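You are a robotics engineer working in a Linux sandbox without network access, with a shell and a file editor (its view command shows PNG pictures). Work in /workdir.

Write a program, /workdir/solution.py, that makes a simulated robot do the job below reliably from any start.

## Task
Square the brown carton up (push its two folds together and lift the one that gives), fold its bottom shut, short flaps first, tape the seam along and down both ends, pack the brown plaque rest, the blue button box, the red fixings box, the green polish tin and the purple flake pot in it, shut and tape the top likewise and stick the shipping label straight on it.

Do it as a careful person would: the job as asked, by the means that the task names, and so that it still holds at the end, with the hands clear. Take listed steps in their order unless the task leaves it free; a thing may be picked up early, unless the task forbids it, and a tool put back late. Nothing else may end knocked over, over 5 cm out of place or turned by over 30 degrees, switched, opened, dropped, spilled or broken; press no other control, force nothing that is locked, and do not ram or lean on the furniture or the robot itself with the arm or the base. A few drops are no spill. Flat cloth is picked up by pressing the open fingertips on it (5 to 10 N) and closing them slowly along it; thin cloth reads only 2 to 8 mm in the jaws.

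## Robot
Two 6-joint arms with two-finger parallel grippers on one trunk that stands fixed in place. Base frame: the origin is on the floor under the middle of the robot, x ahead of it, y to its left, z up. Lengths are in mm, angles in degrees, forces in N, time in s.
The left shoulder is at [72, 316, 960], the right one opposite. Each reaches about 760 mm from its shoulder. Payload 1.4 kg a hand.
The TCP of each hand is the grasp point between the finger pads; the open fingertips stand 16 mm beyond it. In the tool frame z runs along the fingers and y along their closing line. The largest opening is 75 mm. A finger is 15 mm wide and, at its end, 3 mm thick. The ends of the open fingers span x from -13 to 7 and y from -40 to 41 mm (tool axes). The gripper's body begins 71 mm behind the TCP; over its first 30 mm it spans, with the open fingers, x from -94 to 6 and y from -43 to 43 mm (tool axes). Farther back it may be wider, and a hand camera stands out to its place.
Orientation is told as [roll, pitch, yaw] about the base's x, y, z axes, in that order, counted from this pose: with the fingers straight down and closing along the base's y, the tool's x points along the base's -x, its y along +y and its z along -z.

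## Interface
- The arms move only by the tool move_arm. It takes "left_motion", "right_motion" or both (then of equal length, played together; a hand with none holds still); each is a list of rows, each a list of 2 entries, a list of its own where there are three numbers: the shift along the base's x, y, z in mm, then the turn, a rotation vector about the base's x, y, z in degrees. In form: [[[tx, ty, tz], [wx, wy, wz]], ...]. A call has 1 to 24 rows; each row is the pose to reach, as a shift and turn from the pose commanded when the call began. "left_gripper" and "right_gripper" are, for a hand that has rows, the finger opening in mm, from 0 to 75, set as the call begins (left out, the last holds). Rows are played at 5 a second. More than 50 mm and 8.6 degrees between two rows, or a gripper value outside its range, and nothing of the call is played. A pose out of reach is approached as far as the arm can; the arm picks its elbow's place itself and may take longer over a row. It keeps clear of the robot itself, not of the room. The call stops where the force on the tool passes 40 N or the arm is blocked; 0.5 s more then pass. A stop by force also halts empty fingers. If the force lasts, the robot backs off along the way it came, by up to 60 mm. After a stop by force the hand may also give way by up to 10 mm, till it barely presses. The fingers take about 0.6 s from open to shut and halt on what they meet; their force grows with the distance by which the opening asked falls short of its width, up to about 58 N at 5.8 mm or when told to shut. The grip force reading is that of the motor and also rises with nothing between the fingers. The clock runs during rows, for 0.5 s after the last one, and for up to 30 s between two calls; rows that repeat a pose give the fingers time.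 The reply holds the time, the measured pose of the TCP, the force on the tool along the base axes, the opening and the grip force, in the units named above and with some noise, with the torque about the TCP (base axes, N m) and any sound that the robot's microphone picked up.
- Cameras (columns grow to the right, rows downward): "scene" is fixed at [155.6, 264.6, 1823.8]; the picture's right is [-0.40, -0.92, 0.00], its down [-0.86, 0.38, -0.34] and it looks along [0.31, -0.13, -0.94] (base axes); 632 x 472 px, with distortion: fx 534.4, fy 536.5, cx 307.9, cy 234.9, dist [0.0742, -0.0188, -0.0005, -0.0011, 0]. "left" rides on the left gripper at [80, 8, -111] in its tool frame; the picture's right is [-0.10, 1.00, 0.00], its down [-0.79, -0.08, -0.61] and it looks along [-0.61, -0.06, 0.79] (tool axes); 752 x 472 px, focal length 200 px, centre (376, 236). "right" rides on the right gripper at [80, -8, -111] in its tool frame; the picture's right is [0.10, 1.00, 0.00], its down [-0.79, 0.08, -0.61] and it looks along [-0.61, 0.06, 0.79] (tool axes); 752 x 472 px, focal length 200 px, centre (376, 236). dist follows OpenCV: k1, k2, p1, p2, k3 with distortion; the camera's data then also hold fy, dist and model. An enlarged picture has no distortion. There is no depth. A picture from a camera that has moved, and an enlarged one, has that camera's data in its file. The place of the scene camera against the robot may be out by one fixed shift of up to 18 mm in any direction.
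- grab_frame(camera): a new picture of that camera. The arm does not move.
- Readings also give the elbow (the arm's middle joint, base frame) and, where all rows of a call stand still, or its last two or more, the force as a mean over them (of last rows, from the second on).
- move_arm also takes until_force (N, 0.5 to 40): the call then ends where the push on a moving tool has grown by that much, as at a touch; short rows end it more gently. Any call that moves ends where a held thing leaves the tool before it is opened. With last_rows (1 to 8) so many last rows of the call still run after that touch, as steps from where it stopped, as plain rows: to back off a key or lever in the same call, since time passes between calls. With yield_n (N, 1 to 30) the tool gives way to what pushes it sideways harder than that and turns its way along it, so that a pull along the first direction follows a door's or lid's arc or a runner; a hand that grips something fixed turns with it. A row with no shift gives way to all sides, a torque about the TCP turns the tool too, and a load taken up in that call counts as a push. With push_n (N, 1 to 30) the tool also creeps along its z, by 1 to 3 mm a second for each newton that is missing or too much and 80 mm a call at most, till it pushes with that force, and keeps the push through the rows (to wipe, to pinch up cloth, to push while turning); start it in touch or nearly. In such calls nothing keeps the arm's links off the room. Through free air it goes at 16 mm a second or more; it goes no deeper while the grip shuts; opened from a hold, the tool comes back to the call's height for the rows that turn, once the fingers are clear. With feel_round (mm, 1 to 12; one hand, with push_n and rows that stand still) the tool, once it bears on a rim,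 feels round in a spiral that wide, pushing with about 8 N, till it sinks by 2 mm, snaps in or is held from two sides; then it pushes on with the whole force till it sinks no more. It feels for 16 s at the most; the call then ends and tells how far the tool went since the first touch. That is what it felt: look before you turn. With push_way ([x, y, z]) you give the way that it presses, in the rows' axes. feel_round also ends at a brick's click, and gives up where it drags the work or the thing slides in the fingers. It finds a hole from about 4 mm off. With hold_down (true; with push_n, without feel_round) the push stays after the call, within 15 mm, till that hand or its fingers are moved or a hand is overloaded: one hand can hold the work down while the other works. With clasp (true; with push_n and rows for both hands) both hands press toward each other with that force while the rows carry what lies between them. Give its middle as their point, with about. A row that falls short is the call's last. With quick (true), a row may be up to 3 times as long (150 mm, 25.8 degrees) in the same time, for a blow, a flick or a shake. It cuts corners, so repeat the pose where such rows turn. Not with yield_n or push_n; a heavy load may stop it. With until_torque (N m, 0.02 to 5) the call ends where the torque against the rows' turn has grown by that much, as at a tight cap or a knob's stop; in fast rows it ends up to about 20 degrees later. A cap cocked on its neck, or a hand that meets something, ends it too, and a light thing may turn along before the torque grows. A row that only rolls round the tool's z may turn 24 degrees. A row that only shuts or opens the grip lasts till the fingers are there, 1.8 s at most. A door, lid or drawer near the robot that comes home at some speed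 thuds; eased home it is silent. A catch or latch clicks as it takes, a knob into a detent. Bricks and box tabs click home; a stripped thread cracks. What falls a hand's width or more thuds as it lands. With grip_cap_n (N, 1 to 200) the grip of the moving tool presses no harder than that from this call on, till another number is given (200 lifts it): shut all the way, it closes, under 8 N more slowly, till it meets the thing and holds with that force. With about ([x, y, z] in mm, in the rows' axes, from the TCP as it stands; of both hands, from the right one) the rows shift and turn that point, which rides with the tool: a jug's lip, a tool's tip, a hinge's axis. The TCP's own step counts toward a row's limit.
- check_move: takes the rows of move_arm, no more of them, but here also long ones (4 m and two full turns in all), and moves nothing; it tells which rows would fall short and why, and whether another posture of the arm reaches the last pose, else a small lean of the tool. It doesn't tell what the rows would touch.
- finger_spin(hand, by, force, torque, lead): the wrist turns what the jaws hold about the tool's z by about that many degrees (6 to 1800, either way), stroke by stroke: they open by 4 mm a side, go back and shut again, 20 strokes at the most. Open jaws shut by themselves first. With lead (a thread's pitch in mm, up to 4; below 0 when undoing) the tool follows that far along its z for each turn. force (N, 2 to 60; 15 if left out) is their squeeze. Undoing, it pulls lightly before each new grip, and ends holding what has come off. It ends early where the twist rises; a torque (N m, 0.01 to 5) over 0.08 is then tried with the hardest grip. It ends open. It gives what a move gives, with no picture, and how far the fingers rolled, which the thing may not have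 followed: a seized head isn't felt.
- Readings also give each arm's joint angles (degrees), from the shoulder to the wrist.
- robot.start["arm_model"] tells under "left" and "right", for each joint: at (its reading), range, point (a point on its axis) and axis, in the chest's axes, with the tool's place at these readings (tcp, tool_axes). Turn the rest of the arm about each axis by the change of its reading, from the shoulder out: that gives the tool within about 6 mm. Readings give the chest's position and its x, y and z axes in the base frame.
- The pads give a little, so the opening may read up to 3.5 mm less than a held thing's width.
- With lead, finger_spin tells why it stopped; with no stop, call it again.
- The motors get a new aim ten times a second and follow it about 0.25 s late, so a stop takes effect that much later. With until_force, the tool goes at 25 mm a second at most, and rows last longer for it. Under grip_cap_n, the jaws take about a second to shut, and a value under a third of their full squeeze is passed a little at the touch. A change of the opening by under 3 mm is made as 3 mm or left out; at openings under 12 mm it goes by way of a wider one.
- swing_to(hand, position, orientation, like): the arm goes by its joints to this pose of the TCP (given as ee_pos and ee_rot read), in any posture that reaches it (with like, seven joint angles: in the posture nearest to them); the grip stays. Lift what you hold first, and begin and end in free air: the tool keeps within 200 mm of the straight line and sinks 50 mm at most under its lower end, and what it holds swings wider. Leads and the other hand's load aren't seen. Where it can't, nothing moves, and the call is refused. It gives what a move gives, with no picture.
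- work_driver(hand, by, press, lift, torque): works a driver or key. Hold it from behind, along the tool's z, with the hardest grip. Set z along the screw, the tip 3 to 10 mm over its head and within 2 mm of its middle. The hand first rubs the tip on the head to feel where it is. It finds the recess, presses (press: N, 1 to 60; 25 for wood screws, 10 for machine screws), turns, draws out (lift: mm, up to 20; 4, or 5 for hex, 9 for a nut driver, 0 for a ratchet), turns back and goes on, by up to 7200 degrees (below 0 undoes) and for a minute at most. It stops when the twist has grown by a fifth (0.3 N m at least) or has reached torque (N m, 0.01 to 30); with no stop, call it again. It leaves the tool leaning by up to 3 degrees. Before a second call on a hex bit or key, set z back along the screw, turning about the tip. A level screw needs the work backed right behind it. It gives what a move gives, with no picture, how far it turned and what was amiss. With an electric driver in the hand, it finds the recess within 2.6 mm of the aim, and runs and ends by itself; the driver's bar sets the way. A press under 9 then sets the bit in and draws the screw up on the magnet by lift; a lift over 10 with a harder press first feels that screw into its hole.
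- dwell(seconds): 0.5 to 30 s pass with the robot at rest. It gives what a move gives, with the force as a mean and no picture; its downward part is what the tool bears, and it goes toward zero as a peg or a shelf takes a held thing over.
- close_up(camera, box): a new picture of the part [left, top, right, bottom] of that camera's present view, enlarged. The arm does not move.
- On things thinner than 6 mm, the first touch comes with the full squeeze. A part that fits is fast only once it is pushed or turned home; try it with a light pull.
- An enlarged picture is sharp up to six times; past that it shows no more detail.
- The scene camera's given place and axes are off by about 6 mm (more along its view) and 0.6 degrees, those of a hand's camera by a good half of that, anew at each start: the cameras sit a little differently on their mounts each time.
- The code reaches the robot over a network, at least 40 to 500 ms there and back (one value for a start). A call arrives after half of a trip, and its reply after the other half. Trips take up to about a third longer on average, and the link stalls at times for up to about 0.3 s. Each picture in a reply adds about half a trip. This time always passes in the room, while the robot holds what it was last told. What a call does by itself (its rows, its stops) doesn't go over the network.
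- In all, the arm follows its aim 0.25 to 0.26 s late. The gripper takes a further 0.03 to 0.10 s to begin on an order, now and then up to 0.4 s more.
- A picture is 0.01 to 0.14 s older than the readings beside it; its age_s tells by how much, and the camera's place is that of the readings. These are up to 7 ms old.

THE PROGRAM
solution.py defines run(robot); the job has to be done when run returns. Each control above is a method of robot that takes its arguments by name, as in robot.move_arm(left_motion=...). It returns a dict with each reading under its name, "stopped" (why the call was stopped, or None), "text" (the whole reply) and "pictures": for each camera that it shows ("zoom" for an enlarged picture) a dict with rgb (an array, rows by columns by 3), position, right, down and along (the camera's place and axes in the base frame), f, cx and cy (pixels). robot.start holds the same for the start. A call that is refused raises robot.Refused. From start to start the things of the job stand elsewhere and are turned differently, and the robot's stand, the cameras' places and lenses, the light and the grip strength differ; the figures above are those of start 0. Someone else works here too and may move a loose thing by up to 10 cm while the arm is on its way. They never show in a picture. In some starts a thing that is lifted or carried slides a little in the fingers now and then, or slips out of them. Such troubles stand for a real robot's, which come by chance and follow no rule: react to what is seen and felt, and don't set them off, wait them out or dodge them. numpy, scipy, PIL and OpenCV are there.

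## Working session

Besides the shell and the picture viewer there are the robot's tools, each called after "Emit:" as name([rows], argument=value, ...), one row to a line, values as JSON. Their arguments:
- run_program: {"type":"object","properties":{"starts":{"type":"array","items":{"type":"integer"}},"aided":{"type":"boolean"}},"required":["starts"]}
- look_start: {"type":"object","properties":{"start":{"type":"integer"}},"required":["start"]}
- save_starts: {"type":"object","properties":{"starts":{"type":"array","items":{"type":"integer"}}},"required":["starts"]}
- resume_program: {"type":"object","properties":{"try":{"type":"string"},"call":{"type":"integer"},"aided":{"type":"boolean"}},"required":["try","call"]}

Start 0 reads:
time: 0.0
left_ee_pos: [180.3, 528.3, 1009.8]
left_ee_rot: [0.3, 0.0, 0.5]
left_wrist_force: [0.0, 0.1, -0.2]
left_moment: [0.0, 0.0, 0.02]
left_width: 74.9
left_grip_force: 0.0
left_joint angles: [-54.2, 2.1, 0.0, 95.6, 82.0, 90.2, -53.7]
left_elbow: [77.1, 324.0, 1224.1]
right_ee_pos: [273.2, -1.9, 972.3]
right_ee_rot: [0.6, -0.1, 0.6]
right_wrist_force: [-0.7, -0.4, 0.1]
right_moment: [0.01, 0.0, 0.02]
right_width: 74.9
right_grip_force: 0.0
right_joint angles: [49.1, 27.2, 0.0, 72.5, 79.8, 89.7, 48.5]
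right_elbow: [152.0, -193.9, 1195.2]
chest position: [0.0, -0.1, 960.2]
chest axes: [[1.0, 0.0, 0.0], [0.0, 1.0, 0.0], [0.0, 0.0, 1.0]]
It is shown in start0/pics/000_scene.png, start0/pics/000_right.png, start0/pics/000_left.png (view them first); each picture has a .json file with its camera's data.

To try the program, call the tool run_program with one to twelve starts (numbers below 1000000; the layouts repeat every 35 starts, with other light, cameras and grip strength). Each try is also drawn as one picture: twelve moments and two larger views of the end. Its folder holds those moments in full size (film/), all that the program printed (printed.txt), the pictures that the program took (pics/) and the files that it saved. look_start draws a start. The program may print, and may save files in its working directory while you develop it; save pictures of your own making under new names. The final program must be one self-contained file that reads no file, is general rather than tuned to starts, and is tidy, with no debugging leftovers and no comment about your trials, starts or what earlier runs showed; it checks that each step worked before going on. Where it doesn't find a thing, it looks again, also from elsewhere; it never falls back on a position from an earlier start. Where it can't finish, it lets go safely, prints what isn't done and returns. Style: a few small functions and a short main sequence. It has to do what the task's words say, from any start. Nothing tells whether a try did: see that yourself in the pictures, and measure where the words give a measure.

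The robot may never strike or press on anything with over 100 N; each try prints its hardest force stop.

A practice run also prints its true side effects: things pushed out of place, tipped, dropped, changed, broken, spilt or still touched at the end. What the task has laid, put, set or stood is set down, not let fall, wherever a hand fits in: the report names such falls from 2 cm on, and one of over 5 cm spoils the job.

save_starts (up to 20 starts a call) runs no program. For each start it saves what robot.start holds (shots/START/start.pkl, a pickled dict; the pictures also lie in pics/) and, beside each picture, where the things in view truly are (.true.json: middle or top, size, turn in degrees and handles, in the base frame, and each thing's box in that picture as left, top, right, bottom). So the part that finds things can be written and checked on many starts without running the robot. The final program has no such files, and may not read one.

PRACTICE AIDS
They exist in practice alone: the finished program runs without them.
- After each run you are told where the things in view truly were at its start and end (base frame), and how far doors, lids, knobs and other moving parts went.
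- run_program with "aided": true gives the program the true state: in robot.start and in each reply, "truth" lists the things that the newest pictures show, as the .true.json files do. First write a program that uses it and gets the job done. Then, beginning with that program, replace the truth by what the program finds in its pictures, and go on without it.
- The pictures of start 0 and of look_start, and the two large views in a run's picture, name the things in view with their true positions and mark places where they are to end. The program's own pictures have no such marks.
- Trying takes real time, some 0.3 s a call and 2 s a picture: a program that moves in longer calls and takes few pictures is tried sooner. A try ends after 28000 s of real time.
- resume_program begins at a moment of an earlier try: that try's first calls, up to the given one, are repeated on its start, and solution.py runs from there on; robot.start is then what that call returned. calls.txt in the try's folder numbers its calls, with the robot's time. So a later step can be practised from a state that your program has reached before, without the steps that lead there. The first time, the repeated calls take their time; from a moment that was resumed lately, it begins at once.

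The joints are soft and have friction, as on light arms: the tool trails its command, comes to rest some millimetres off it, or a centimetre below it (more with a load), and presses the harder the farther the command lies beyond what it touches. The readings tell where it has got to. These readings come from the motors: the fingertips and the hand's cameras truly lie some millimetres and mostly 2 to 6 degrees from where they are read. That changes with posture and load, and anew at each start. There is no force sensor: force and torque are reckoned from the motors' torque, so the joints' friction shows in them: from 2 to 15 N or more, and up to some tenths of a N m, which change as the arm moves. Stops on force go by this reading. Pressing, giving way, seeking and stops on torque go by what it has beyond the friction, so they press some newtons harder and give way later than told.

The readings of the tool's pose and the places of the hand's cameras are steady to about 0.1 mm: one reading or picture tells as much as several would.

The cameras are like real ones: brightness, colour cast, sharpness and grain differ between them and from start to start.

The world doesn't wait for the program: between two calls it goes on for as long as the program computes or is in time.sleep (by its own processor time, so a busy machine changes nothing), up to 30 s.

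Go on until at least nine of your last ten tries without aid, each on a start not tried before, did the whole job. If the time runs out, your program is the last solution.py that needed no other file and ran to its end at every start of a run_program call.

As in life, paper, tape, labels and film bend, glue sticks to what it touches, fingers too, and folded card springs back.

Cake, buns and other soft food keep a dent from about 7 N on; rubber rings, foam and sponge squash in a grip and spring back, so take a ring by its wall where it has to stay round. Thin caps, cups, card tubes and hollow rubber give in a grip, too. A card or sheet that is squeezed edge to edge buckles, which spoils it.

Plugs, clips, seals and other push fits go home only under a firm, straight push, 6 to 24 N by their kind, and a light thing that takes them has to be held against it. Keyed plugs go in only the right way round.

```bash
cd /workdir; ls -laR . | head -60; nproc; free -g; python3 -V
```

```text
.:
total 16
drwxr-xr-x  4 agent agent 4096 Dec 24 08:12 .
drwxr-xr-x 22 root  root  4096 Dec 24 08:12 ..
drwxr-xr-x  2 agent agent 4096 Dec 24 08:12 pics
drwxr-xr-x  3 agent agent 4096 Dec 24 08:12 start0

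./pics:
total 8
drwxr-xr-x 2 agent agent 4096 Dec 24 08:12 .
drwxr-xr-x 4 agent agent 4096 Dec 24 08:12 ..

./start0:
total 12
drwxr-xr-x 3 agent agent 4096 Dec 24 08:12 .
drwxr-xr-x 4 agent agent 4096 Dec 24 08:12 ..
drwxr-xr-x 2 agent agent 4096 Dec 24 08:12 pics

./start0/pics:
total 1388
drwxr-xr-x 2 agent agent   4096 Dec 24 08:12 .
drwxr-xr-x 3 agent agent   4096 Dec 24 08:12 ..
-rw-r--r-- 1 agent agent    193 Jan  1  1970 000_left.json
-rw-r--r-- 1 agent agent 470732 Jan  1  1970 000_left.png
-rw-r--r-- 1 agent agent    196 Jan  1  1970 000_right.json
-rw-r--r-- 1 agent agent 547538 Jan  1  1970 000_right.png
-rw-r--r-- 1 agent agent    277 Jan  1  1970 000_scene.json
-rw-r--r-- 1 agent agent 377698 Jan  1  1970 000_scene.png
2
               total        used        free      shared  buff/cache   available
Mem:               3           0           3           0           0           3
Swap:              0           0           0
Python 3.13.15
```

View /workdir/start0/pics/000_scene.png

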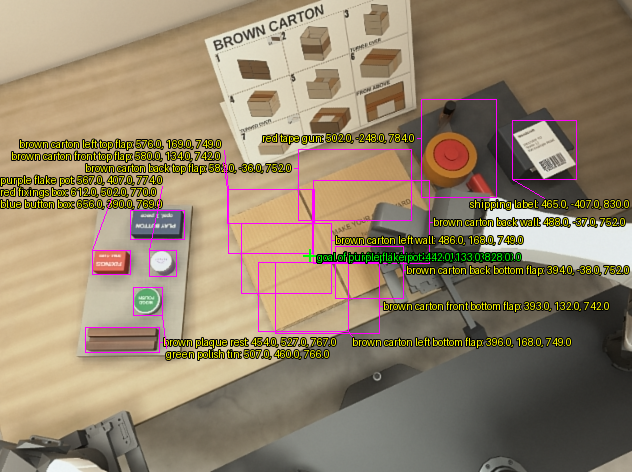

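View /workdir/start0/pics/000_right.png

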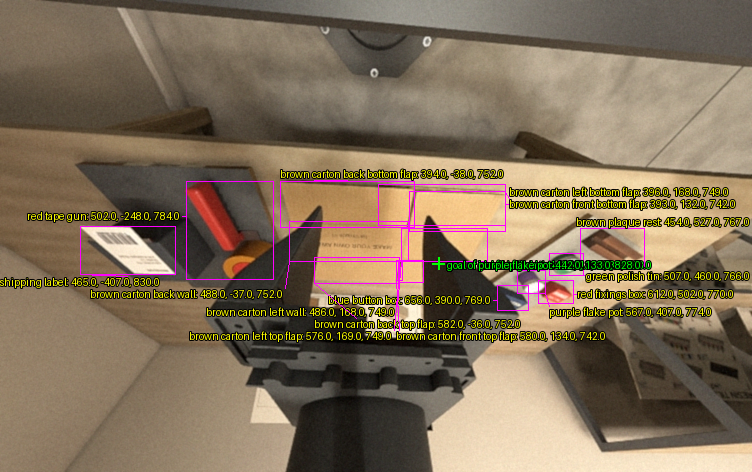

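View /workdir/start0/pics/000_left.png

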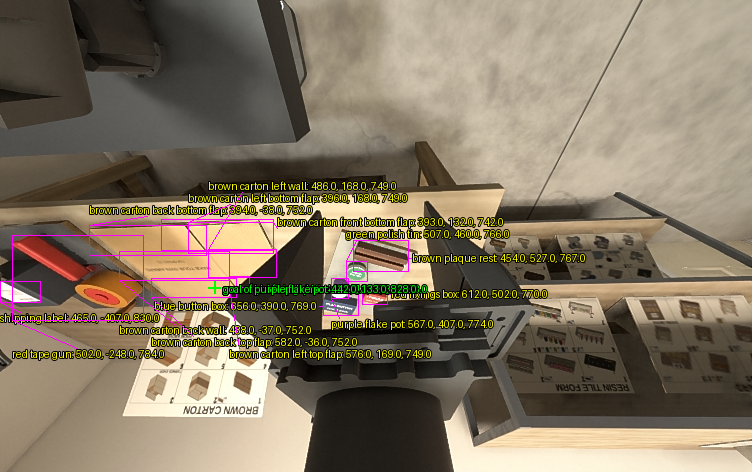

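Emit:
save_starts(starts=[0,1,2,3,4,5,6,7,8,9,10,11,12,13,14,15,16,17,18,19])

```text
shots/0: start.pkl, pics/000_scene.true.json, pics/000_right.true.json, pics/000_left.true.json
shots/1: start.pkl, pics/000_scene.true.json, pics/000_right.true.json, pics/000_left.true.json
shots/2: start.pkl, pics/000_scene.true.json, pics/000_right.true.json, pics/000_left.true.json
shots/3: start.pkl, pics/000_scene.true.json, pics/000_right.true.json, pics/000_left.true.json
shots/4: start.pkl, pics/000_scene.true.json, pics/000_right.true.json, pics/000_left.true.json
shots/5: start.pkl, pics/000_scene.true.json, pics/000_right.true.json, pics/000_left.true.json
shots/6: start.pkl, pics/000_scene.true.json, pics/000_right.true.json, pics/000_left.true.json
shots/7: start.pkl, pics/000_scene.true.json, pics/000_right.true.json, pics/000_left.true.json
shots/8: start.pkl, pics/000_scene.true.json, pics/000_right.true.json, pics/000_left.true.json
shots/9: start.pkl, pics/000_scene.true.json, pics/000_right.true.json, pics/000_left.true.json
shots/10: start.pkl, pics/000_scene.true.json, pics/000_right.true.json, pics/000_left.true.json
shots/11: start.pkl, pics/000_scene.true.json, pics/000_right.true.json, pics/000_left.true.json
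shots/12: start.pkl, pics/000_scene.true.json, pics/000_right.true.json, pics/000_left.true.json
shots/13: start.pkl, pics/000_scene.true.json, pics/000_right.true.json, pics/000_left.true.json
shots/14: start.pkl, pics/000_scene.true.json, pics/000_right.true.json, pics/000_left.true.json
shots/15: start.pkl, pics/000_scene.true.json, pics/000_right.true.json, pics/000_left.true.json
shots/16: start.pkl, pics/000_scene.true.json, pics/000_right.true.json, pics/000_left.true.json
shots/17: start.pkl, pics/000_scene.true.json, pics/000_right.true.json, pics/000_left.true.json
shots/18: start.pkl, pics/000_scene.true.json, pics/000_right.true.json, pics/000_left.true.json
shots/19: start.pkl, pics/000_scene.true.json, pics/000_right.true.json, pics/000_left.true.json
```

```bash
cd /workdir; cat start0/pics/*.json; pip list 2>/dev/null; ls shots shots/0 shots/0/*
```

```text
{"position": [99.9, 535.8, 1121.2], "right": [0.0894, 0.996, 0.0049], "down": [0.7874, -0.0737, 0.612], "along": [0.6099, -0.051, -0.7909], "f": 199.7, "cx": 376.0, "cy": 236.0, "age_s": 0.035}{"position": [192.2, -10.9, 1083.0], "right": [-0.1076, 0.9942, 0.0087], "down": [0.7859, 0.0797, 0.6132], "along": [0.6089, 0.0728, -0.7899], "f": 199.7, "cx": 376.0, "cy": 236.0, "age_s": 0.029}{"position": [155.6, 264.6, 1823.8], "right": [-0.3985, -0.9172, 0.0], "down": [-0.8639, 0.3753, -0.3359], "along": [0.3081, -0.1339, -0.9419], "f": 534.4, "cx": 307.9, "cy": 234.9, "fy": 536.5, "dist": [0.0742, -0.0188, -0.0005, -0.0011, 0], "model": "radial", "age_s": 0.062}shots/0/start.pkl

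shots:
0
1
10
11
12
13
14
15
16
17
18
19
2
3
4
5
6
7
8
9

shots/0:
pics
start.pkl

shots/0/pics:
000_left.json
000_left.png
000_left.true.json
000_right.json
000_right.png
000_right.true.json
000_scene.json
000_scene.png
000_scene.true.json
```

```bash
cd /workdir; cat shots/0/pics/000_scene.true.json; echo; python3 -c "
import pickle
d=pickle.load(open('shots/0/start.pkl','rb'))
for k,v in d.items():
    if k=='pictures':
        for c,p in v.items(): print(c,{a:(b.shape if hasattr(b,'shape') else b) for a,b in p.items()})
    else: print(k,v)
import cv2,scipy,numpy;print(cv2.__version__,scipy.__version__,numpy.__version__)
"; python3 -c "help('modules')" 2>/dev/null | tr -s ' \n' ' ' | head -c 4000; which gcc g++ cc
```

```text
{"time_s": 0.0, "things": [{"name": "brown plaque rest", "centre": [454.0, 527.0, 767.0], "size": [130.0, 42.0, 24.0], "yaw": 67.0, "tilt": 0, "foot_top_z": [755.0, 779.0], "box": [85, 327, 159, 352]}, {"name": "brown carton inside", "top": [442.0, 133.0, 828.0], "size": [228.0, 158.0], "yaw": -90.0}, {"name": "blue button box", "centre": [656.0, 390.0, 769.0], "size": [100.0, 56.0, 28.0], "yaw": 67.0, "tilt": 0, "foot_top_z": [755.0, 783.0], "box": [130, 210, 184, 239]}, {"name": "red fixings box", "centre": [612.0, 502.0, 770.0], "size": [62.0, 42.0, 30.0], "yaw": 67.0, "tilt": 0, "foot_top_z": [755.0, 785.0], "box": [92, 250, 130, 274]}, {"name": "green polish tin", "centre": [507.0, 460.0, 766.0], "size": [54.0, 54.0, 22.0], "yaw": 67.0, "tilt": 0, "foot_top_z": [755.0, 777.0], "box": [133, 287, 162, 315]}, {"name": "purple flake pot", "centre": [567.0, 407.0, 774.0], "size": [44.0, 44.0, 38.0], "yaw": 67.0, "tilt": 0, "foot_top_z": [755.0, 793.0], "box": [149, 250, 176, 276]}, {"name": "shipping label", "centre": [465.0, -407.0, 830.0], "size":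 [76.0, 114.0, 0.0], "yaw": -88.0, "tilt": 0, "foot_top_z": [829.0, 831.0], "box": [512, 120, 576, 179]}, {"name": "brown carton back bottom flap", "centre": [394.0, -38.0, 752.0], "handles": [[360.0, -77.0, 752.0]], "moves": "turns", "axis": [0.01, -1.0, 0.0], "pivot": [437.0, -37.0, 752.0], "now": 0.0, "shut_open": [90.0, 0.0], "box": [335, 246, 403, 298]}, {"name": "brown carton front bottom flap", "centre": [393.0, 132.0, 742.0], "handles": [[358.0, 171.0, 742.0]], "moves": "turns", "axis": [-0.01, 1.0, 0.0], "pivot": [436.0, 133.0, 742.0], "now": 0.0, "shut_open": [90.0, 0.0], "box": [275, 262, 379, 333]}, {"name": "brown carton left bottom flap", "centre": [396.0, 168.0, 749.0], "handles": [[362.0, 140.0, 750.0]], "moves": "turns", "axis": [0.01, -1.0, 0.03], "pivot": [440.0, 168.0, 749.0], "now": 0.0, "shut_open": [90.0, 0.0], "box": [258, 262, 348, 331]}, {"name": "brown carton back wall", "centre": [488.0, -37.0, 752.0], "moves": "turns", "axis": [-1.0, -0.01, 0.0], "pivot": [489.0, -157.0, 750.0], "now": 178.0, "shut_open": [90.0, 0.0], "box": [313, 180, 429, 263]}, {"name": "brown carton left wall", "centre": [486.0, 168.0, 749.0], "moves": "turns", "axis": [-1.0, -0.01, 0.0], "pivot": [487.0, 83.0, 750.0], "now": 2.0, "shut_open": [90.0, 0.0], "box": [241, 223, 331, 293]}, {"name": "brown carton back top flap", "centre": [582.0, -36.0, 752.0], "handles": [[616.0, -36.0, 752.0]], "moves": "turns", "axis": [-0.01, 1.0, 0.0], "pivot": [539.0, -36.0, 752.0], "now": 0.0, "shut_open": [90.0, 0.0], "box": [298, 149, 411, 220]}, {"name": "red tape gun", "centre": [502.0, -248.0, 784.0], "size": [307.0, 125.0, 58.0], "yaw": 2.0, "tilt": 0, "foot_top_z": [755.0, 813.0], "handles": [[410.0, -269.0, 784.0]], "box": [421, 99, 496, 197]}, {"name": "brown carton front top flap",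 "centre": [580.0, 134.0, 742.0], "handles": [[615.0, 134.0, 742.0]], "moves": "turns", "axis": [0.01, -1.0, 0.0], "pivot": [537.0, 133.0, 742.0], "now": 0.0, "shut_open": [90.0, 0.0], "box": [227, 189, 314, 223]}, {"name": "brown carton left top flap", "centre": [576.0, 169.0, 749.0], "handles": [[611.0, 169.0, 749.0]], "moves": "turns", "axis": [-0.01, 1.0, -0.03], "pivot": [533.0, 169.0, 749.0], "now": 0.0, "shut_open": [90.0, 0.0], "box": [228, 189, 312, 253]}]}
stopped None
text time: 0.0
left_ee_pos: [180.3, 528.3, 1009.8]
left_ee_rot: [0.3, 0.0, 0.5]
left_wrist_force: [0.0, 0.1, -0.2]
left_moment: [0.0, 0.0, 0.02]
left_width: 74.9
left_grip_force: 0.0
left_joint angles: [-54.2, 2.1, 0.0, 95.6, 82.0, 90.2, -53.7]
left_elbow: [77.1, 324.0, 1224.1]
right_ee_pos: [273.2, -1.9, 972.3]
right_ee_rot: [0.6, -0.1, 0.6]
right_wrist_force: [-0.7, -0.4, 0.1]
right_moment: [0.01, 0.0, 0.02]
right_width: 74.9
right_grip_force: 0.0
right_joint angles: [49.1, 27.2, 0.0, 72.5, 79.8, 89.7, 48.5]
right_elbow: [152.0, -193.9, 1195.2]
chest position: [0.0, -0.1, 960.2]
chest axes: [[1.0, 0.0, 0.0], [0.0, 1.0, 0.0], [0.0, 0.0, 1.0]]
time 0.0
left_ee_pos [180.3, 528.3, 1009.8]
left_ee_rot [0.3, 0.0, 0.5]
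left_wrist_force [0.0, 0.1, -0.2]
left_moment [0.0, 0.0, 0.02]
left_width 74.9
left_grip_force 0.0
left_joint angles [-54.2, 2.1, 0.0, 95.6, 82.0, 90.2, -53.7]
left_elbow [77.1, 324.0, 1224.1]
right_ee_pos [273.2, -1.9, 972.3]
right_ee_rot [0.6, -0.1, 0.6]
right_wrist_force [-0.7, -0.4, 0.1]
right_moment [0.01, 0.0, 0.02]
right_width 74.9
right_grip_force 0.0
right_joint angles [49.1, 27.2, 0.0, 72.5, 79.8, 89.7, 48.5]
right_elbow [152.0, -193.9, 1195.2]
chest position [0.0, -0.1, 960.2]
chest axes [[1.0, 0.0, 0.0], [0.0, 1.0, 0.0], [0.0, 0.0, 1.0]]
scene {'position': (3,), 'right': (3,), 'down': (3,), 'along': (3,), 'f': 534.4, 'cx': 307.9, 'cy': 234.9, 'fy': 536.5, 'dist': (5,), 'model': 'radial', 'age_s': 0.062, 'rgb': (472, 632, 3)}
right {'position': (3,), 'right': (3,), 'down': (3,), 'along': (3,), 'f': 199.7, 'cx': 376.0, 'cy': 236.0, 'age_s': 0.029, 'rgb': (472, 752, 3)}
left {'position': (3,), 'right': (3,), 'down': (3,), 'along': (3,), 'f': 199.7, 'cx': 376.0, 'cy': 236.0, 'age_s': 0.035, 'rgb': (472, 752, 3)}
arm_model {'left': {'at': [-54.22, 2.13, 0.0, 95.63, 81.97, 90.17, -53.74], 'range': [[-148.0, 173.0], [-88.0, 118.0], [0.0, 0.0], [2.0, 175.0], [-88.0, 88.0], [2.0, 178.0], [-118.0, 118.0]], 'point': [[60.0, 300.0, -40.9], [71.7, 316.2, 0.0], [71.7, 316.2, 0.0], [77.4, 324.2, 263.8], [224.1, 527.7, 290.2], [247.4, 560.0, 216.4], [224.3, 528.2, 180.9]], 'axis': [[0.0, 0.0, -1.0], [-0.8112, 0.5847, 0.0], [0.0, 0.0, 0.0], [-0.8112, 0.5847, 0.0], [-0.8112, 0.5847, 0.0], [0.5847, 0.8112, 0.0048], [-0.0005, -0.0056, 1.0]], 'slides': [False, False, False, False, False, False, False], 'tcp': [180.4, 528.5, 49.9], 'tool_axes': [[-1.0, -0.0083, -0.0005], [-0.0083, 1.0, 0.0056], [0.0005, 0.0056, -1.0]]}, 'right': {'at': [49.12, 27.19, 0.0, 72.51, 79.84, 89.66, 48.52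], 'range': [[-148.0, 173.0], [-88.0, 118.0], [0.0, 0.0], [2.0, 175.0], [-88.0, 88.0], [2.0, 178.0], [-118.0, 118.0]], 'point': [[60.0, -300.0, -40.9], [73.1, -284.9, 0.0], [73.1, -284.9, 0.0], [152.0, -193.7, 234.8], [316.7, -3.4, 252.7], [342.9, 26.9, 179.0], [317.1, -2.6, 143.4]], 'axis': [[0.0, 0.0, 1.0], [-0.7561, 0.6545, 0.0], [0.0, 0.0, 0.0], [-0.7561, 0.6545, 0.0], [-0.7561, 0.6545, 0.0], [-0.6544, -0.7561, -0.0081], [0.0009, 0.0099, -1.0]], 'slides': [False, False, False, False, False, False, False], 'tcp': [273.2, -1.8, 12.4], 'tool_axes': [[-0.9999, -0.0106, -0.001], [-0.0106, 0.9999, 0.0099], [0.0009, 0.0099, -1.0]]}}
4.12.0 1.16.1 2.3.5
 Please wait a moment while I gather a list of all available modules... OpenGL _stat fcntl readline PIL _statistics filecmp reprlib __future__ _string fileinput resource __hello__ _strptime fnmatch rlcompleter __phello__ _struct fractions robot_link _abc _suggestions fsspec runpy _aix_support _symtable ftplib sched _android_support _sysconfig functools scipy _apple_support _sysconfigdata__linux_x86_64-linux-gnu gc secrets _ast _testbuffer genericpath select _asyncio _testcapi getopt selectors _bisect _testclinic getpass shelve _blake2 _testclinic_limited gettext shlex _bz2 _testexternalinspection glfw shutil _codecs _testimportmultiple glob signal _codecs_cn _testinternalcapi graphlib site _codecs_hk _testlimitedcapi grp smtplib _codecs_iso2022 _testmultiphase gzip socket _codecs_jp _testsinglephase hashlib socketserver _codecs_kr _thread heapq sqlite3 _codecs_tw _threading_local hmac sre_compile _collections _tokenize html sre_constants _collections_abc _tracemalloc http sre_parse _colorize _typing idlelib ssl _compat_pickle _uuid imaplib stat _compression _warnings importlib statistics _contextvars _weakref importlib_resources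 string _csv _weakrefset inspect stringprep _ctypes _xxtestfuzz io struct _ctypes_test _zoneinfo ipaddress subprocess _curses abc itertools symtable _curses_panel absl json sys _datetime antigravity keyword sysconfig _dbm argparse linecache syslog _decimal array locale tabnanny _elementtree ast logging tarfile _functools asyncio lzma tempfile _gdbm atexit mailbox termios _hashlib base64 marshal test _heapq bdb math textwrap _imp binascii mimetypes this _interpchannels bisect mmap threading _interpqueues builtins modulefinder time _interpreters bz2 mujoco timeit _io cProfile multiprocessing tkinter _ios_support calendar netrc token _json cmath ntpath tokenize _locale cmd nturl2path tomllib _lsprof code numbers trace _lzma codecs numpy traceback _markupbase codeop opcode tracemalloc _md5 collections operator tty _multibytecodec colorsys optparse turtle _multiprocessing compileall os turtledemo _opcode concurrent pathlib types _opcode_metadata configparser pdb typing _operator contextlib pickle typing_extensions _osx_support contextvars pickletools unicodedata _pickle copy pkgutil unittest _posixshmem copyreg platform urllib _posixsubprocess csv plistlib uuid _py_abc ctypes poplib venv _pydatetime curses posix warnings _pydecimal cv2 posixpath wave _pyio dataclasses pprint weakref _pylong datetime profile webbrowser _pyrepl dbm pstats wsgiref _queue decimal pty xml _random difflib pwd xmlrpc _sha1 dis py_compile xxlimited _sha2 doctest pyclbr xxlimited_35 _sha3 email pydoc xxsubtype _signal encodings pydoc_data zipapp _sitebuiltins ensurepip pyexpat zipfile _socket enum queue zipimport _sqlite3 errno quopri zipp _sre etils random zlib _ssl faulthandler re zoneinfo Enter any module name to get more help. Or, type "modules spam" to search for modules whose name or summary contain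 the string "spam". which: no gcc in (/usr/local/sbin:/usr/local/bin:/usr/sbin:/usr/bin:/sbin:/bin)
which: no g++ in (/usr/local/sbin:/usr/local/bin:/usr/sbin:/usr/bin:/sbin:/bin)
which: no cc in (/usr/local/sbin:/usr/local/bin:/usr/sbin:/usr/bin:/sbin:/bin)
```

View /workdir/shots/0/pics/000_scene.png

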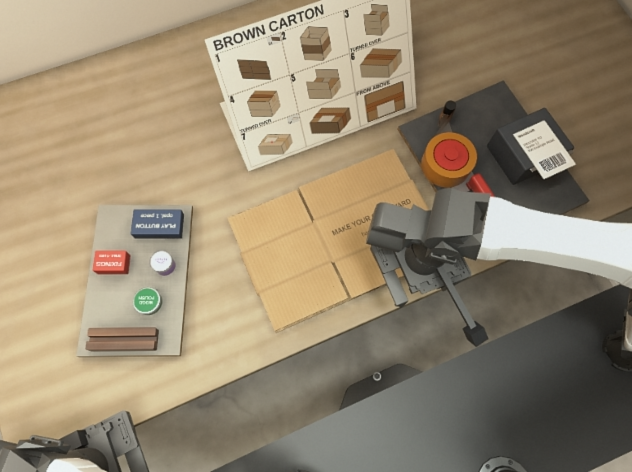

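Emit:
save_starts(starts=[20,21,22,23,24,25,26,27,28,29,30,31,32,33,34])

```text
shots/20: start.pkl, pics/000_scene.true.json, pics/000_right.true.json, pics/000_left.true.json
shots/21: start.pkl, pics/000_scene.true.json, pics/000_right.true.json, pics/000_left.true.json
shots/22: start.pkl, pics/000_scene.true.json, pics/000_right.true.json, pics/000_left.true.json
shots/23: start.pkl, pics/000_scene.true.json, pics/000_right.true.json, pics/000_left.true.json
shots/24: start.pkl, pics/000_scene.true.json, pics/000_right.true.json, pics/000_left.true.json
shots/25: start.pkl, pics/000_scene.true.json, pics/000_right.true.json, pics/000_left.true.json
shots/26: start.pkl, pics/000_scene.true.json, pics/000_right.true.json, pics/000_left.true.json
shots/27: start.pkl, pics/000_scene.true.json, pics/000_right.true.json, pics/000_left.true.json
shots/28: start.pkl, pics/000_scene.true.json, pics/000_right.true.json, pics/000_left.true.json
shots/29: start.pkl, pics/000_scene.true.json, pics/000_right.true.json, pics/000_left.true.json
shots/30: start.pkl, pics/000_scene.true.json, pics/000_right.true.json, pics/000_left.true.json
shots/31: start.pkl, pics/000_scene.true.json, pics/000_right.true.json, pics/000_left.true.json
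shots/32: start.pkl, pics/000_scene.true.json, pics/000_right.true.json, pics/000_left.true.json
shots/33: start.pkl, pics/000_scene.true.json, pics/000_right.true.json, pics/000_left.true.json
shots/34: start.pkl, pics/000_scene.true.json, pics/000_right.true.json, pics/000_left.true.json
```

```bash
cd /workdir; mkdir -p dev view; cat > dev/montage.py <<'E'
import sys
from PIL import Image, ImageDraw
def montage(files,out,cols=3,w=None,labels=None):
    ims=[Image.open(f).convert('RGB') if isinstance(f,str) else f for f in files]
    if w: ims=[i.resize((w,int(i.height*w/i.width)),Image.LANCZOS) for i in ims]
    W=max(i.width for i in ims);H=max(i.height for i in ims)
    rows=(len(ims)+cols-1)//cols
    M=Image.new('RGB',(W*cols,H*rows))
    for k,i in enumerate(ims):
        M.paste(i,((k%cols)*W,(k//cols)*H))
        t=labels[k] if labels else (files[k][-34:] if isinstance(files[k],str) else str(k))
        d=ImageDraw.Draw(M); d.rectangle([(k%cols)*W,(k//cols)*H,(k%cols)*W+6*len(t)+4,(k//cols)*H+12],fill=(0,0,0)); d.text(((k%cols)*W+2,(k//cols)*H),t,fill=(255,255,0))
    M.save(out)
if __name__=='__main__':
    montage(sys.argv[4:],sys.argv[1],int(sys.argv[2]),int(sys.argv[3]) or None)
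E
python3 dev/montage.py view/m1.png 4 480 shots/{1,2,3,4,5,6,7,8,9,10,11,12,13,14,15,16}/pics/000_scene.png
python3 - <<'E'
import json,pickle,glob
for s in range(35):
    try: t=json.load(open(f'/workdir/shots/{s}/pics/000_scene.true.json'))
    except: continue
    T={x['name']:x for x in t['things']}
    for c in ('left','right'):
        for x in json.load(open(f'/workdir/shots/{s}/pics/000_{c}.true.json'))['things']: T.setdefault(x['name'],x)
    d=pickle.load(open(f'/workdir/shots/{s}/start.pkl','rb'))
    print(s,d['chest position'],d['left_ee_pos'],d['right_ee_pos'],d['pictures']['scene']['position'])
    for n,x in T.items():
        if 'flap' in n: continue
        print('    ',n,x.get('centre',x.get('top')),x.get('size'),x.get('yaw'),x.get('pivot',''),x.get('now',''))
    if s>5:break
E
```

```text
0 [0.0, -0.1, 960.2] [180.3, 528.3, 1009.8] [273.2, -1.9, 972.3] [ 155.6  264.6 1823.8]
     brown plaque rest [454.0, 527.0, 767.0] [130.0, 42.0, 24.0] 67.0  
     brown carton inside [442.0, 133.0, 828.0] [228.0, 158.0] -90.0  
     blue button box [656.0, 390.0, 769.0] [100.0, 56.0, 28.0] 67.0  
     red fixings box [612.0, 502.0, 770.0] [62.0, 42.0, 30.0] 67.0  
     green polish tin [507.0, 460.0, 766.0] [54.0, 54.0, 22.0] 67.0  
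     purple flake pot [567.0, 407.0, 774.0] [44.0, 44.0, 38.0] 67.0  
     shipping label [465.0, -407.0, 830.0] [76.0, 114.0, 0.0] -88.0  
     brown carton back wall [488.0, -37.0, 752.0] None None [489.0, -157.0, 750.0] 178.0
     brown carton left wall [486.0, 168.0, 749.0] None None [487.0, 83.0, 750.0] 2.0
     red tape gun [502.0, -248.0, 784.0] [307.0, 125.0, 58.0] 2.0  
1 [0.0, 0.1, 960.0] [225.6, 500.4, 970.2] [266.5, -68.7, 971.5] [ 160.6 -630.1 1644. ]
     brown carton [513.0, -15.0, 742.0] [240.0, 101.0, 4.0] -87.0  
     brown plaque rest [583.0, 495.0, 767.0] [130.0, 42.0, 24.0] -20.0  
     brown carton inside [468.0, -18.0, 828.0] [228.0, 158.0] -87.0  
     blue button box [457.0, 286.0, 769.0] [100.0, 56.0, 28.0] -20.0  
     red fixings box [567.0, 336.0, 770.0] [62.0, 42.0, 30.0] -20.0  
     green polish tin [519.0, 439.0, 766.0] [54.0, 54.0, 22.0] -20.0  
     purple flake pot [469.0, 375.0, 774.0] [44.0, 44.0, 38.0] -20.0  
     shipping label [461.0, -527.0, 830.0] [76.0, 114.0, 0.0] -91.0  
     brown carton left wall [511.0, 20.0, 749.0] None None [516.0, -65.0, 750.0] 2.0
     brown carton back wall [523.0, -185.0, 752.0] None None [530.0, -305.0, 750.0] 178.0
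     order board [528.0, 377.0, 747.0] [200.0, 320.0, 15.0] -20.0  
2 [0.2, -0.2, 960.1] [316.6, 323.9, 971.4] [272.9, -11.6, 972.1] [ 239.2 1330.1 1123.7]
     brown carton [382.0, 37.0, 742.0] [240.0, 101.0, 4.0] -107.0  
     brown plaque rest [500.0, 488.0, 767.0] [130.0, 42.0, 24.0] -26.0  
     brown carton inside [339.0, 50.0, 828.0] [228.0, 158.0] -107.0  
     blue button box [353.0, 293.0, 769.0] [100.0, 56.0, 28.0] -26.0  
     red fixings box [467.0, 331.0, 770.0] [62.0, 42.0, 30.0] -26.0  
     green polish tin [431.0, 439.0, 766.0] [54.0, 54.0, 22.0] -26.0  
     purple flake pot [374.0, 381.0, 774.0] [44.0, 44.0, 38.0] -26.0  
     shipping label [303.0, -522.0, 830.0] [76.0, 114.0, 0.0] -93.0  
     brown carton back wall [333.0, -125.0, 752.0] None None [298.0, -240.0, 750.0] 178.0
     order board [433.0, 376.0, 747.0] [200.0, 320.0, 15.0] -26.0  
     brown carton left wall [392.0, 71.0, 749.0] None None [368.0, -10.0, 750.0] 2.0
3 [-0.0, -0.1, 960.0] [201.8, 517.0, 1012.4] [298.8, -392.0, 969.2] [ 141.7  520.2 1722.8]
     brown carton [380.0, 44.0, 742.0] [240.0, 101.0, 4.0] -100.0  
     brown plaque rest [475.0, 249.0, 767.0] [130.0, 42.0, 24.0] 179.0  
     brown carton inside [337.0, 52.0, 828.0] [228.0, 158.0] -100.0  
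     blue button box [526.0, 488.0, 769.0] [100.0, 56.0, 28.0] 179.0  
     red fixings box [439.0, 405.0, 770.0] [62.0, 42.0, 30.0] 179.0  
     green polish tin [517.0, 323.0, 766.0] [54.0, 54.0, 22.0] 179.0  
     purple flake pot [544.0, 399.0, 774.0] [44.0, 44.0, 38.0] 179.0  
     shipping label [311.0, -512.0, 830.0] [76.0, 114.0, 0.0] -90.0  
     red tape gun [354.0, -354.0, 784.0] [307.0, 125.0, 58.0] 0.0  
     label feeder [337.0, -512.0, 792.0] [120.0, 118.0, 75.0] -90.0  
     packing board [356.0, -439.0, 747.0] [280.0, 340.0, 15.0] -90.0  
     brown carton right wall [344.0, -158.0, 745.0] None None [359.0, -74.0, 743.0] 2.0
     brown carton back wall [350.0, -123.0, 752.0] None None [329.0, -241.0, 750.0] 178.0
4 [-0.1, 0.0, 960.0] [184.4, 527.0, 969.9] [273.4, -21.5, 971.8] [-762.9 1367.8 2246.6]
     brown plaque rest [735.0, 409.0, 767.0] [130.0, 42.0, 24.0] -91.0  
     brown carton inside [400.0, 126.0, 828.0] [228.0, 158.0] -94.0  
     blue button box [496.0, 458.0, 769.0] [100.0, 56.0, 28.0] -91.0  
     red fixings box [580.0, 372.0, 770.0] [62.0, 42.0, 30.0] -91.0  
     green polish tin [661.0, 450.0, 766.0] [54.0, 54.0, 22.0] -91.0  
     purple flake pot [585.0, 477.0, 774.0] [44.0, 44.0, 38.0] -91.0  
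     shipping label [456.0, -414.0, 830.0] [76.0, 114.0, 0.0] -88.0  
     brown carton back wall [434.0, -47.0, 752.0] None None [426.0, -166.0, 750.0] 178.0
     brown carton left wall [447.0, 158.0, 749.0] None None [442.0, 73.0, 750.0] 2.0
     red tape gun [494.0, -255.0, 784.0] [307.0, 125.0, 58.0] 2.0  
5 [0.0, -0.1, 960.2] [182.6, 530.4, 969.9] [273.5, 17.4, 972.2] [ 245.   791.2 1490.3]
     brown carton [356.0, 77.0, 742.0] [240.0, 101.0, 4.0] -113.0  
     brown plaque rest [603.0, 349.0, 767.0] [130.0, 42.0, 24.0] -101.0  
     brown carton inside [315.0, 95.0, 828.0] [228.0, 158.0] -113.0  
     blue button box [376.0, 438.0, 769.0] [100.0, 56.0, 28.0] -101.0  
     red fixings box [443.0, 339.0, 770.0] [62.0, 42.0, 30.0] -101.0  
     green polish tin [537.0, 402.0, 766.0] [54.0, 54.0, 22.0] -101.0  
     purple flake pot [466.0, 441.0, 774.0] [44.0, 44.0, 38.0] -101.0  
     shipping label [301.0, -495.0, 830.0] [76.0, 114.0, 0.0] -92.0  
     brown carton back wall [291.0, -79.0, 752.0] None None [244.0, -190.0, 750.0] 178.0
     brown carton left wall [370.0, 110.0, 749.0] None None [337.0, 31.0, 750.0] 2.0
6 [-0.0, 0.1, 960.0] [219.0, 505.9, 971.9] [290.3, -409.4, 999.7] [ -14.6 -392.1 1749.8]
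     brown carton [512.0, 27.0, 742.0] [240.0, 101.0, 4.0] -89.0  
     brown plaque rest [486.0, 492.0, 767.0] [130.0, 42.0, 24.0] 43.0  
     brown carton inside [467.0, 27.0, 828.0] [228.0, 158.0] -89.0  
     blue button box [619.0, 287.0, 769.0] [100.0, 56.0, 28.0] 43.0  
     red fixings box [622.0, 407.0, 770.0] [62.0, 42.0, 30.0] 43.0  
     green polish tin [509.0, 410.0, 766.0] [54.0, 54.0, 22.0] 43.0  
     purple flake pot [544.0, 337.0, 774.0] [44.0, 44.0, 38.0] 43.0  
     shipping label [494.0, -530.0, 830.0] [76.0, 114.0, 0.0] -92.0  
     label feeder [520.0, -531.0, 792.0] [120.0, 118.0, 75.0] -92.0  
     red tape gun [544.0, -374.0, 784.0] [307.0, 125.0, 58.0] -2.0  
     packing board [542.0, -460.0, 747.0] [280.0, 340.0, 15.0] -92.0  
     brown carton back wall [515.0, -143.0, 752.0] None None [517.0, -263.0, 750.0] 178.0
     order board [569.0, 391.0, 747.0] [200.0, 320.0, 15.0] 43.0  
```

View /workdir/view/m1.png

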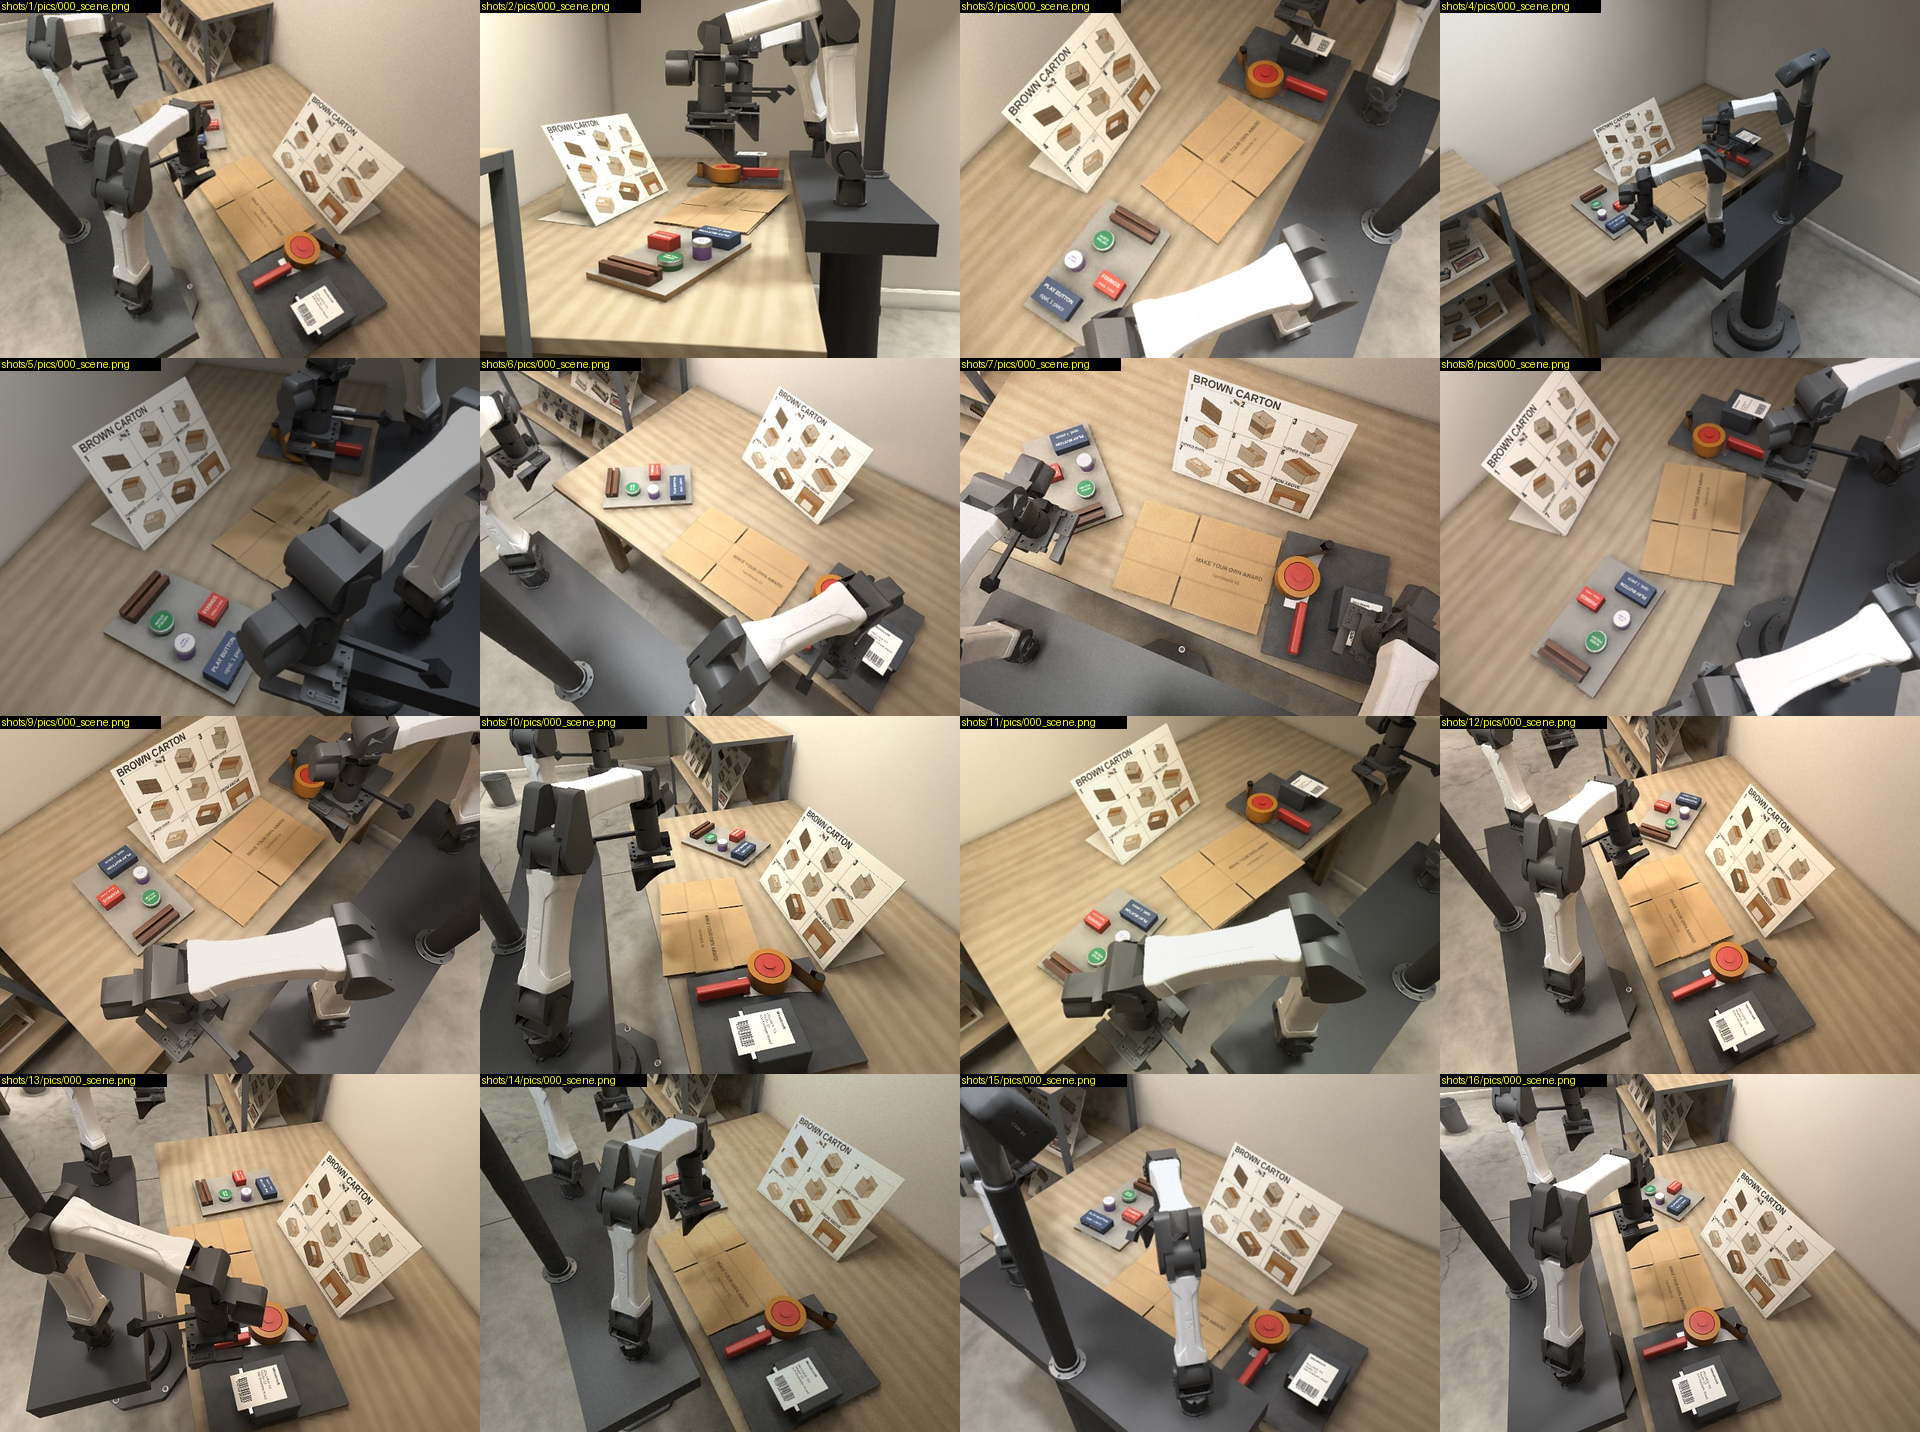

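```bash
cd /workdir; cat > solution.py <<'E'
import numpy as np, json
def run(robot):
    print(json.dumps(robot.start.get('truth')))
    for box in ([275,10,535,205],[285,20,405,110],[360,35,480,125],[420,55,540,145],[275,70,395,160],[340,85,460,175],[400,105,520,195],[270,110,390,200],[330,130,450,220],[385,140,505,230],[390,225,610,400],[410,230,510,305],[400,280,500,400]):
        r=robot.close_up(camera='scene',box=box)
        print(r.keys(), {k:(v.shape if k=='rgb' else v) for k,v in r['pictures']['zoom'].items()})
    print([a for a in dir(robot) if not a.startswith('_')])
E
```

```text
(no output)
```

Emit:
run_program(starts=[7], aided=true)

```text
start 7: the program ran to its end; ended at 1 s after 13 calls; force stops 0; side effects: none; picture: runs/003_start7/film.png
truly, at the start (base frame, mm): brown plaque rest middle [417.0, 362.0, 767.0], turned 134.0 degrees; brown carton inside top [372.0, 93.0, 828.0], turned -86.0 degrees; blue button box middle [620.0, 497.0, 769.0], turned 134.0 degrees; red fixings box middle [500.0, 499.0, 770.0], turned 134.0 degrees; green polish tin middle [498.0, 385.0, 766.0], turned 134.0 degrees; purple flake pot middle [571.0, 421.0, 774.0], turned 134.0 degrees; shipping label middle [414.0, -420.0, 830.0], turned -84.0 degrees; label feeder middle [440.0, -417.0, 792.0], turned -84.0 degrees; packing board middle [451.0, -343.0, 747.0], turned -84.0 degrees; red tape gun middle [440.0, -259.0, 784.0], turned 6.0 degrees; brown carton left bottom flap middle [324.0, 125.0, 749.0], turned to 0.0 degrees (shut 90.0, open 0.0); brown carton right bottom flap middle [343.0, -114.0, 745.0], turned to -0.0 degrees (shut 90.0, open 0.0); brown carton front bottom flap middle [323.0, 90.0, 742.0], turned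 to 0.0 degrees (shut 90.0, open 0.0); brown carton left wall middle [414.0, 132.0, 749.0], turned to 2.0 degrees (shut 90.0, open 0.0); brown carton back bottom flap middle [336.0, -80.0, 752.0], turned to 0.0 degrees (shut 90.0, open 0.0); brown carton right wall middle [432.0, -108.0, 745.0], turned to 2.0 degrees (shut 90.0, open 0.0)
truly, at the end (base frame, mm): brown plaque rest middle [417.0, 362.0, 767.0], turned 134.0 degrees; brown carton inside top [372.0, 93.0, 828.0], turned -86.0 degrees; blue button box middle [620.0, 497.0, 769.0], turned 134.0 degrees; red fixings box middle [500.0, 499.0, 770.0], turned 134.0 degrees; green polish tin middle [498.0, 385.0, 766.0], turned 134.0 degrees; purple flake pot middle [571.0, 421.0, 774.0], turned 134.0 degrees; shipping label middle [414.0, -420.0, 830.0], turned -84.0 degrees; label feeder middle [440.0, -417.0, 792.0], turned -84.0 degrees; packing board middle [451.0, -343.0, 747.0], turned -84.0 degrees; red tape gun middle [440.0, -259.0, 784.0], turned 6.0 degrees; brown carton left bottom flap middle [324.0, 125.0, 749.0], turned to 0.0 degrees (shut 90.0, open 0.0); brown carton right bottom flap middle [343.0, -114.0, 745.0], turned to -0.0 degrees (shut 90.0, open 0.0); brown carton front bottom flap middle [323.0, 90.0, 742.0], turned to 0.0 degrees (shut 90.0, open 0.0); brown carton left wall middle [414.0, 132.0, 749.0], turned to 2.0 degrees (shut 90.0, open 0.0); brown carton back bottom flap middle [336.0, -80.0, 752.0], turned to 0.0 degrees (shut 90.0, open 0.0); brown carton right wall middle [432.0, -108.0, 745.0], turned to 2.0 degrees (shut 90.0, open 0.0)
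truly, parts that move: brown carton left bottom flap turns from 90 (shut) to 0 (open) degrees: 0 at the start, 0 to 0 on the way, 0 at the end; brown carton right bottom flap turns from 90 (shut) to 0 (open) degrees: -0 at the start, -0 to -0 on the way, -0 at the end; brown carton front bottom flap turns from 90 (shut) to 0 (open) degrees: 0 at the start, 0 to 0 on the way, 0 at the end; brown carton left wall turns from 90 (shut) to 0 (open) degrees: 2 at the start, 2 to 2 on the way, 2 at the end; brown carton back bottom flap turns from 90 (shut) to 0 (open) degrees: 0 at the start, 0 to 0 on the way, 0 at the end; brown carton right wall turns from 90 (shut) to 0 (open) degrees: 2 at the start, 2 to 2 on the way, 2 at the end
, '5.29 times; it has an f, cx and cy of its own', 'truth', 'pictures']) {'position': array([ 160.3,  -84.4, 1860.1]), 'right': array([ 0.372 , -0.9282,  0.    ]), 'down': array([-0.8878, -0.3558, -0.292 ]), 'along': array([ 0.271 ,  0.1086, -0.9564]), 'f': 2917.0, 'cx': -482.4, 'cy': 680.3, 'age_s': 0.026, 'rgb': (472, 632, 3)}
dict_keys(['stopped', 'text', '5.27 times; it has an f, cx and cy of its own', 'truth', 'pictures']) {'position': array([ 160.3,  -84.4, 1860.1]), 'right': array([ 0.372 , -0.9282,  0.    ]), 'down': array([-0.8878, -0.3558, -0.292 ]), 'along': array([ 0.271 ,  0.1086, -0.9564]), 'f': 2906.5, 'cx': 199.5, 'cy': 654.2, 'age_s': 0.05, 'rgb': (472, 632, 3)}
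dict_keys(['stopped', 'text', '5.28 times; it has an f, cx and cy of its own', 'truth', 'pictures']) {'position': array([ 160.3,  -84.4, 1860.1]), 'right': array([ 0.372 , -0.9282,  0.    ]), 'down': array([-0.8878, -0.3558, -0.292 ]), 'along': array([ 0.271 ,  0.1086, -0.9564]), 'f': 2911.7, 'cx': -116.0, 'cy': 550.3, 'age_s': 0.04, 'rgb': (472, 632, 3)}
dict_keys(['stopped', 'text', '5.29 times; it has an f, cx and cy of its own', 'truth', 'pictures']) {'position': array([ 160.3,  -84.4, 1860.1]), 'right': array([ 0.372 , -0.9282,  0.    ]), 'down': array([-0.8878, -0.3558, -0.292 ]), 'along': array([ 0.271 ,  0.1086, -0.9564]), 'f': 2914.4, 'cx': -404.2, 'cy': 497.9, 'age_s': 0.03, 'rgb': (472, 632, 3)}
dict_keys(['stopped', 'text', '2.73 times; it has an f, cx and cy of its own', 'truth', 'pictures']) {'position': array([ 160.3,  -84.4, 1860.1]), 'right': array([ 0.372 , -0.9282,  0.    ]), 'down': array([-0.8878, -0.3558, -0.292 ]), 'along': array([ 0.271 ,  0.1086, -0.9564]), 'f': 1504.0, 'cx': -200.2, 'cy': 26.8, 'age_s': 0.03, 'rgb': (472, 632, 3)}
dict_keys(['stopped', 'text', '6.34 times; it has an f, cx and cy of its own', 'truth', 'pictures']) {'position': array([ 160.3,  -84.4, 1860.1]), 'right': array([ 0.372 , -0.9282,  0.    ]), 'down': array([-0.8878, -0.3558, -0.292 ]), 'along': array([ 0.271 ,  0.1086, -0.9564]), 'f': 3495.3, 'cx': -642.2, 'cy': 30.6, 'age_s': 0.054, 'rgb': (472, 632, 3)}
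dict_keys(['stopped', 'text', '3.98 times; it has an f, cx and cy of its own', 'truth', 'pictures']) {'position': array([ 160.3,  -84.4, 1860.1]), 'right': array([ 0.372 , -0.9282,  0.    ]), 'down': array([-0.8878, -0.3558, -0.292 ]), 'along': array([ 0.271 ,  0.1086, -0.9564]), 'f': 2194.7, 'cx': -245.7, 'cy': -177.5, 'age_s': 0.044, 'rgb': (472, 632, 3)}
['Refused', 'start']
```

```bash
cd /workdir; ls -R runs/003_start7 | head -80; cat runs/003_start7/calls.txt; python3 dev/montage.py view/m1.png 3 0 $(ls runs/003_start7/pics/*zoom.png | sed -n 2,10p);  python3 dev/montage.py view/m2.png 2 0 $(ls runs/003_start7/pics/*zoom.png | sed -n '1p;11,13p')
```

```text
runs/003_start7:
calls.txt
film
film.png
pics
printed.txt
solution.py

runs/003_start7/film:
00_0s.png
01_0s.png
02_0s.png
03_0s.png
04_0s.png
05_0s.png
06_1s.png
07_1s.png
08_1s.png
09_1s.png
10_1s.png
11_1s.png

runs/003_start7/pics:
000_left.json
000_left.png
000_right.json
000_right.png
000_scene.json
000_scene.png
001_zoom.json
001_zoom.png
002_zoom.json
002_zoom.png
003_zoom.json
003_zoom.png
004_zoom.json
004_zoom.png
005_zoom.json
005_zoom.png
006_zoom.json
006_zoom.png
007_zoom.json
007_zoom.png
008_zoom.json
008_zoom.png
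009_zoom.json
009_zoom.png
010_zoom.json
010_zoom.png
011_zoom.json
011_zoom.png
012_zoom.json
012_zoom.png
013_zoom.json
013_zoom.png
1 0.1 s close_up
2 0.1 s close_up
3 0.2 s close_up
4 0.3 s close_up
5 0.4 s close_up
6 0.5 s close_up
7 0.7 s close_up
8 0.8 s close_up
9 0.9 s close_up
10 1.0 s close_up
11 1.1 s close_up
12 1.2 s close_up
13 1.3 s close_up
```

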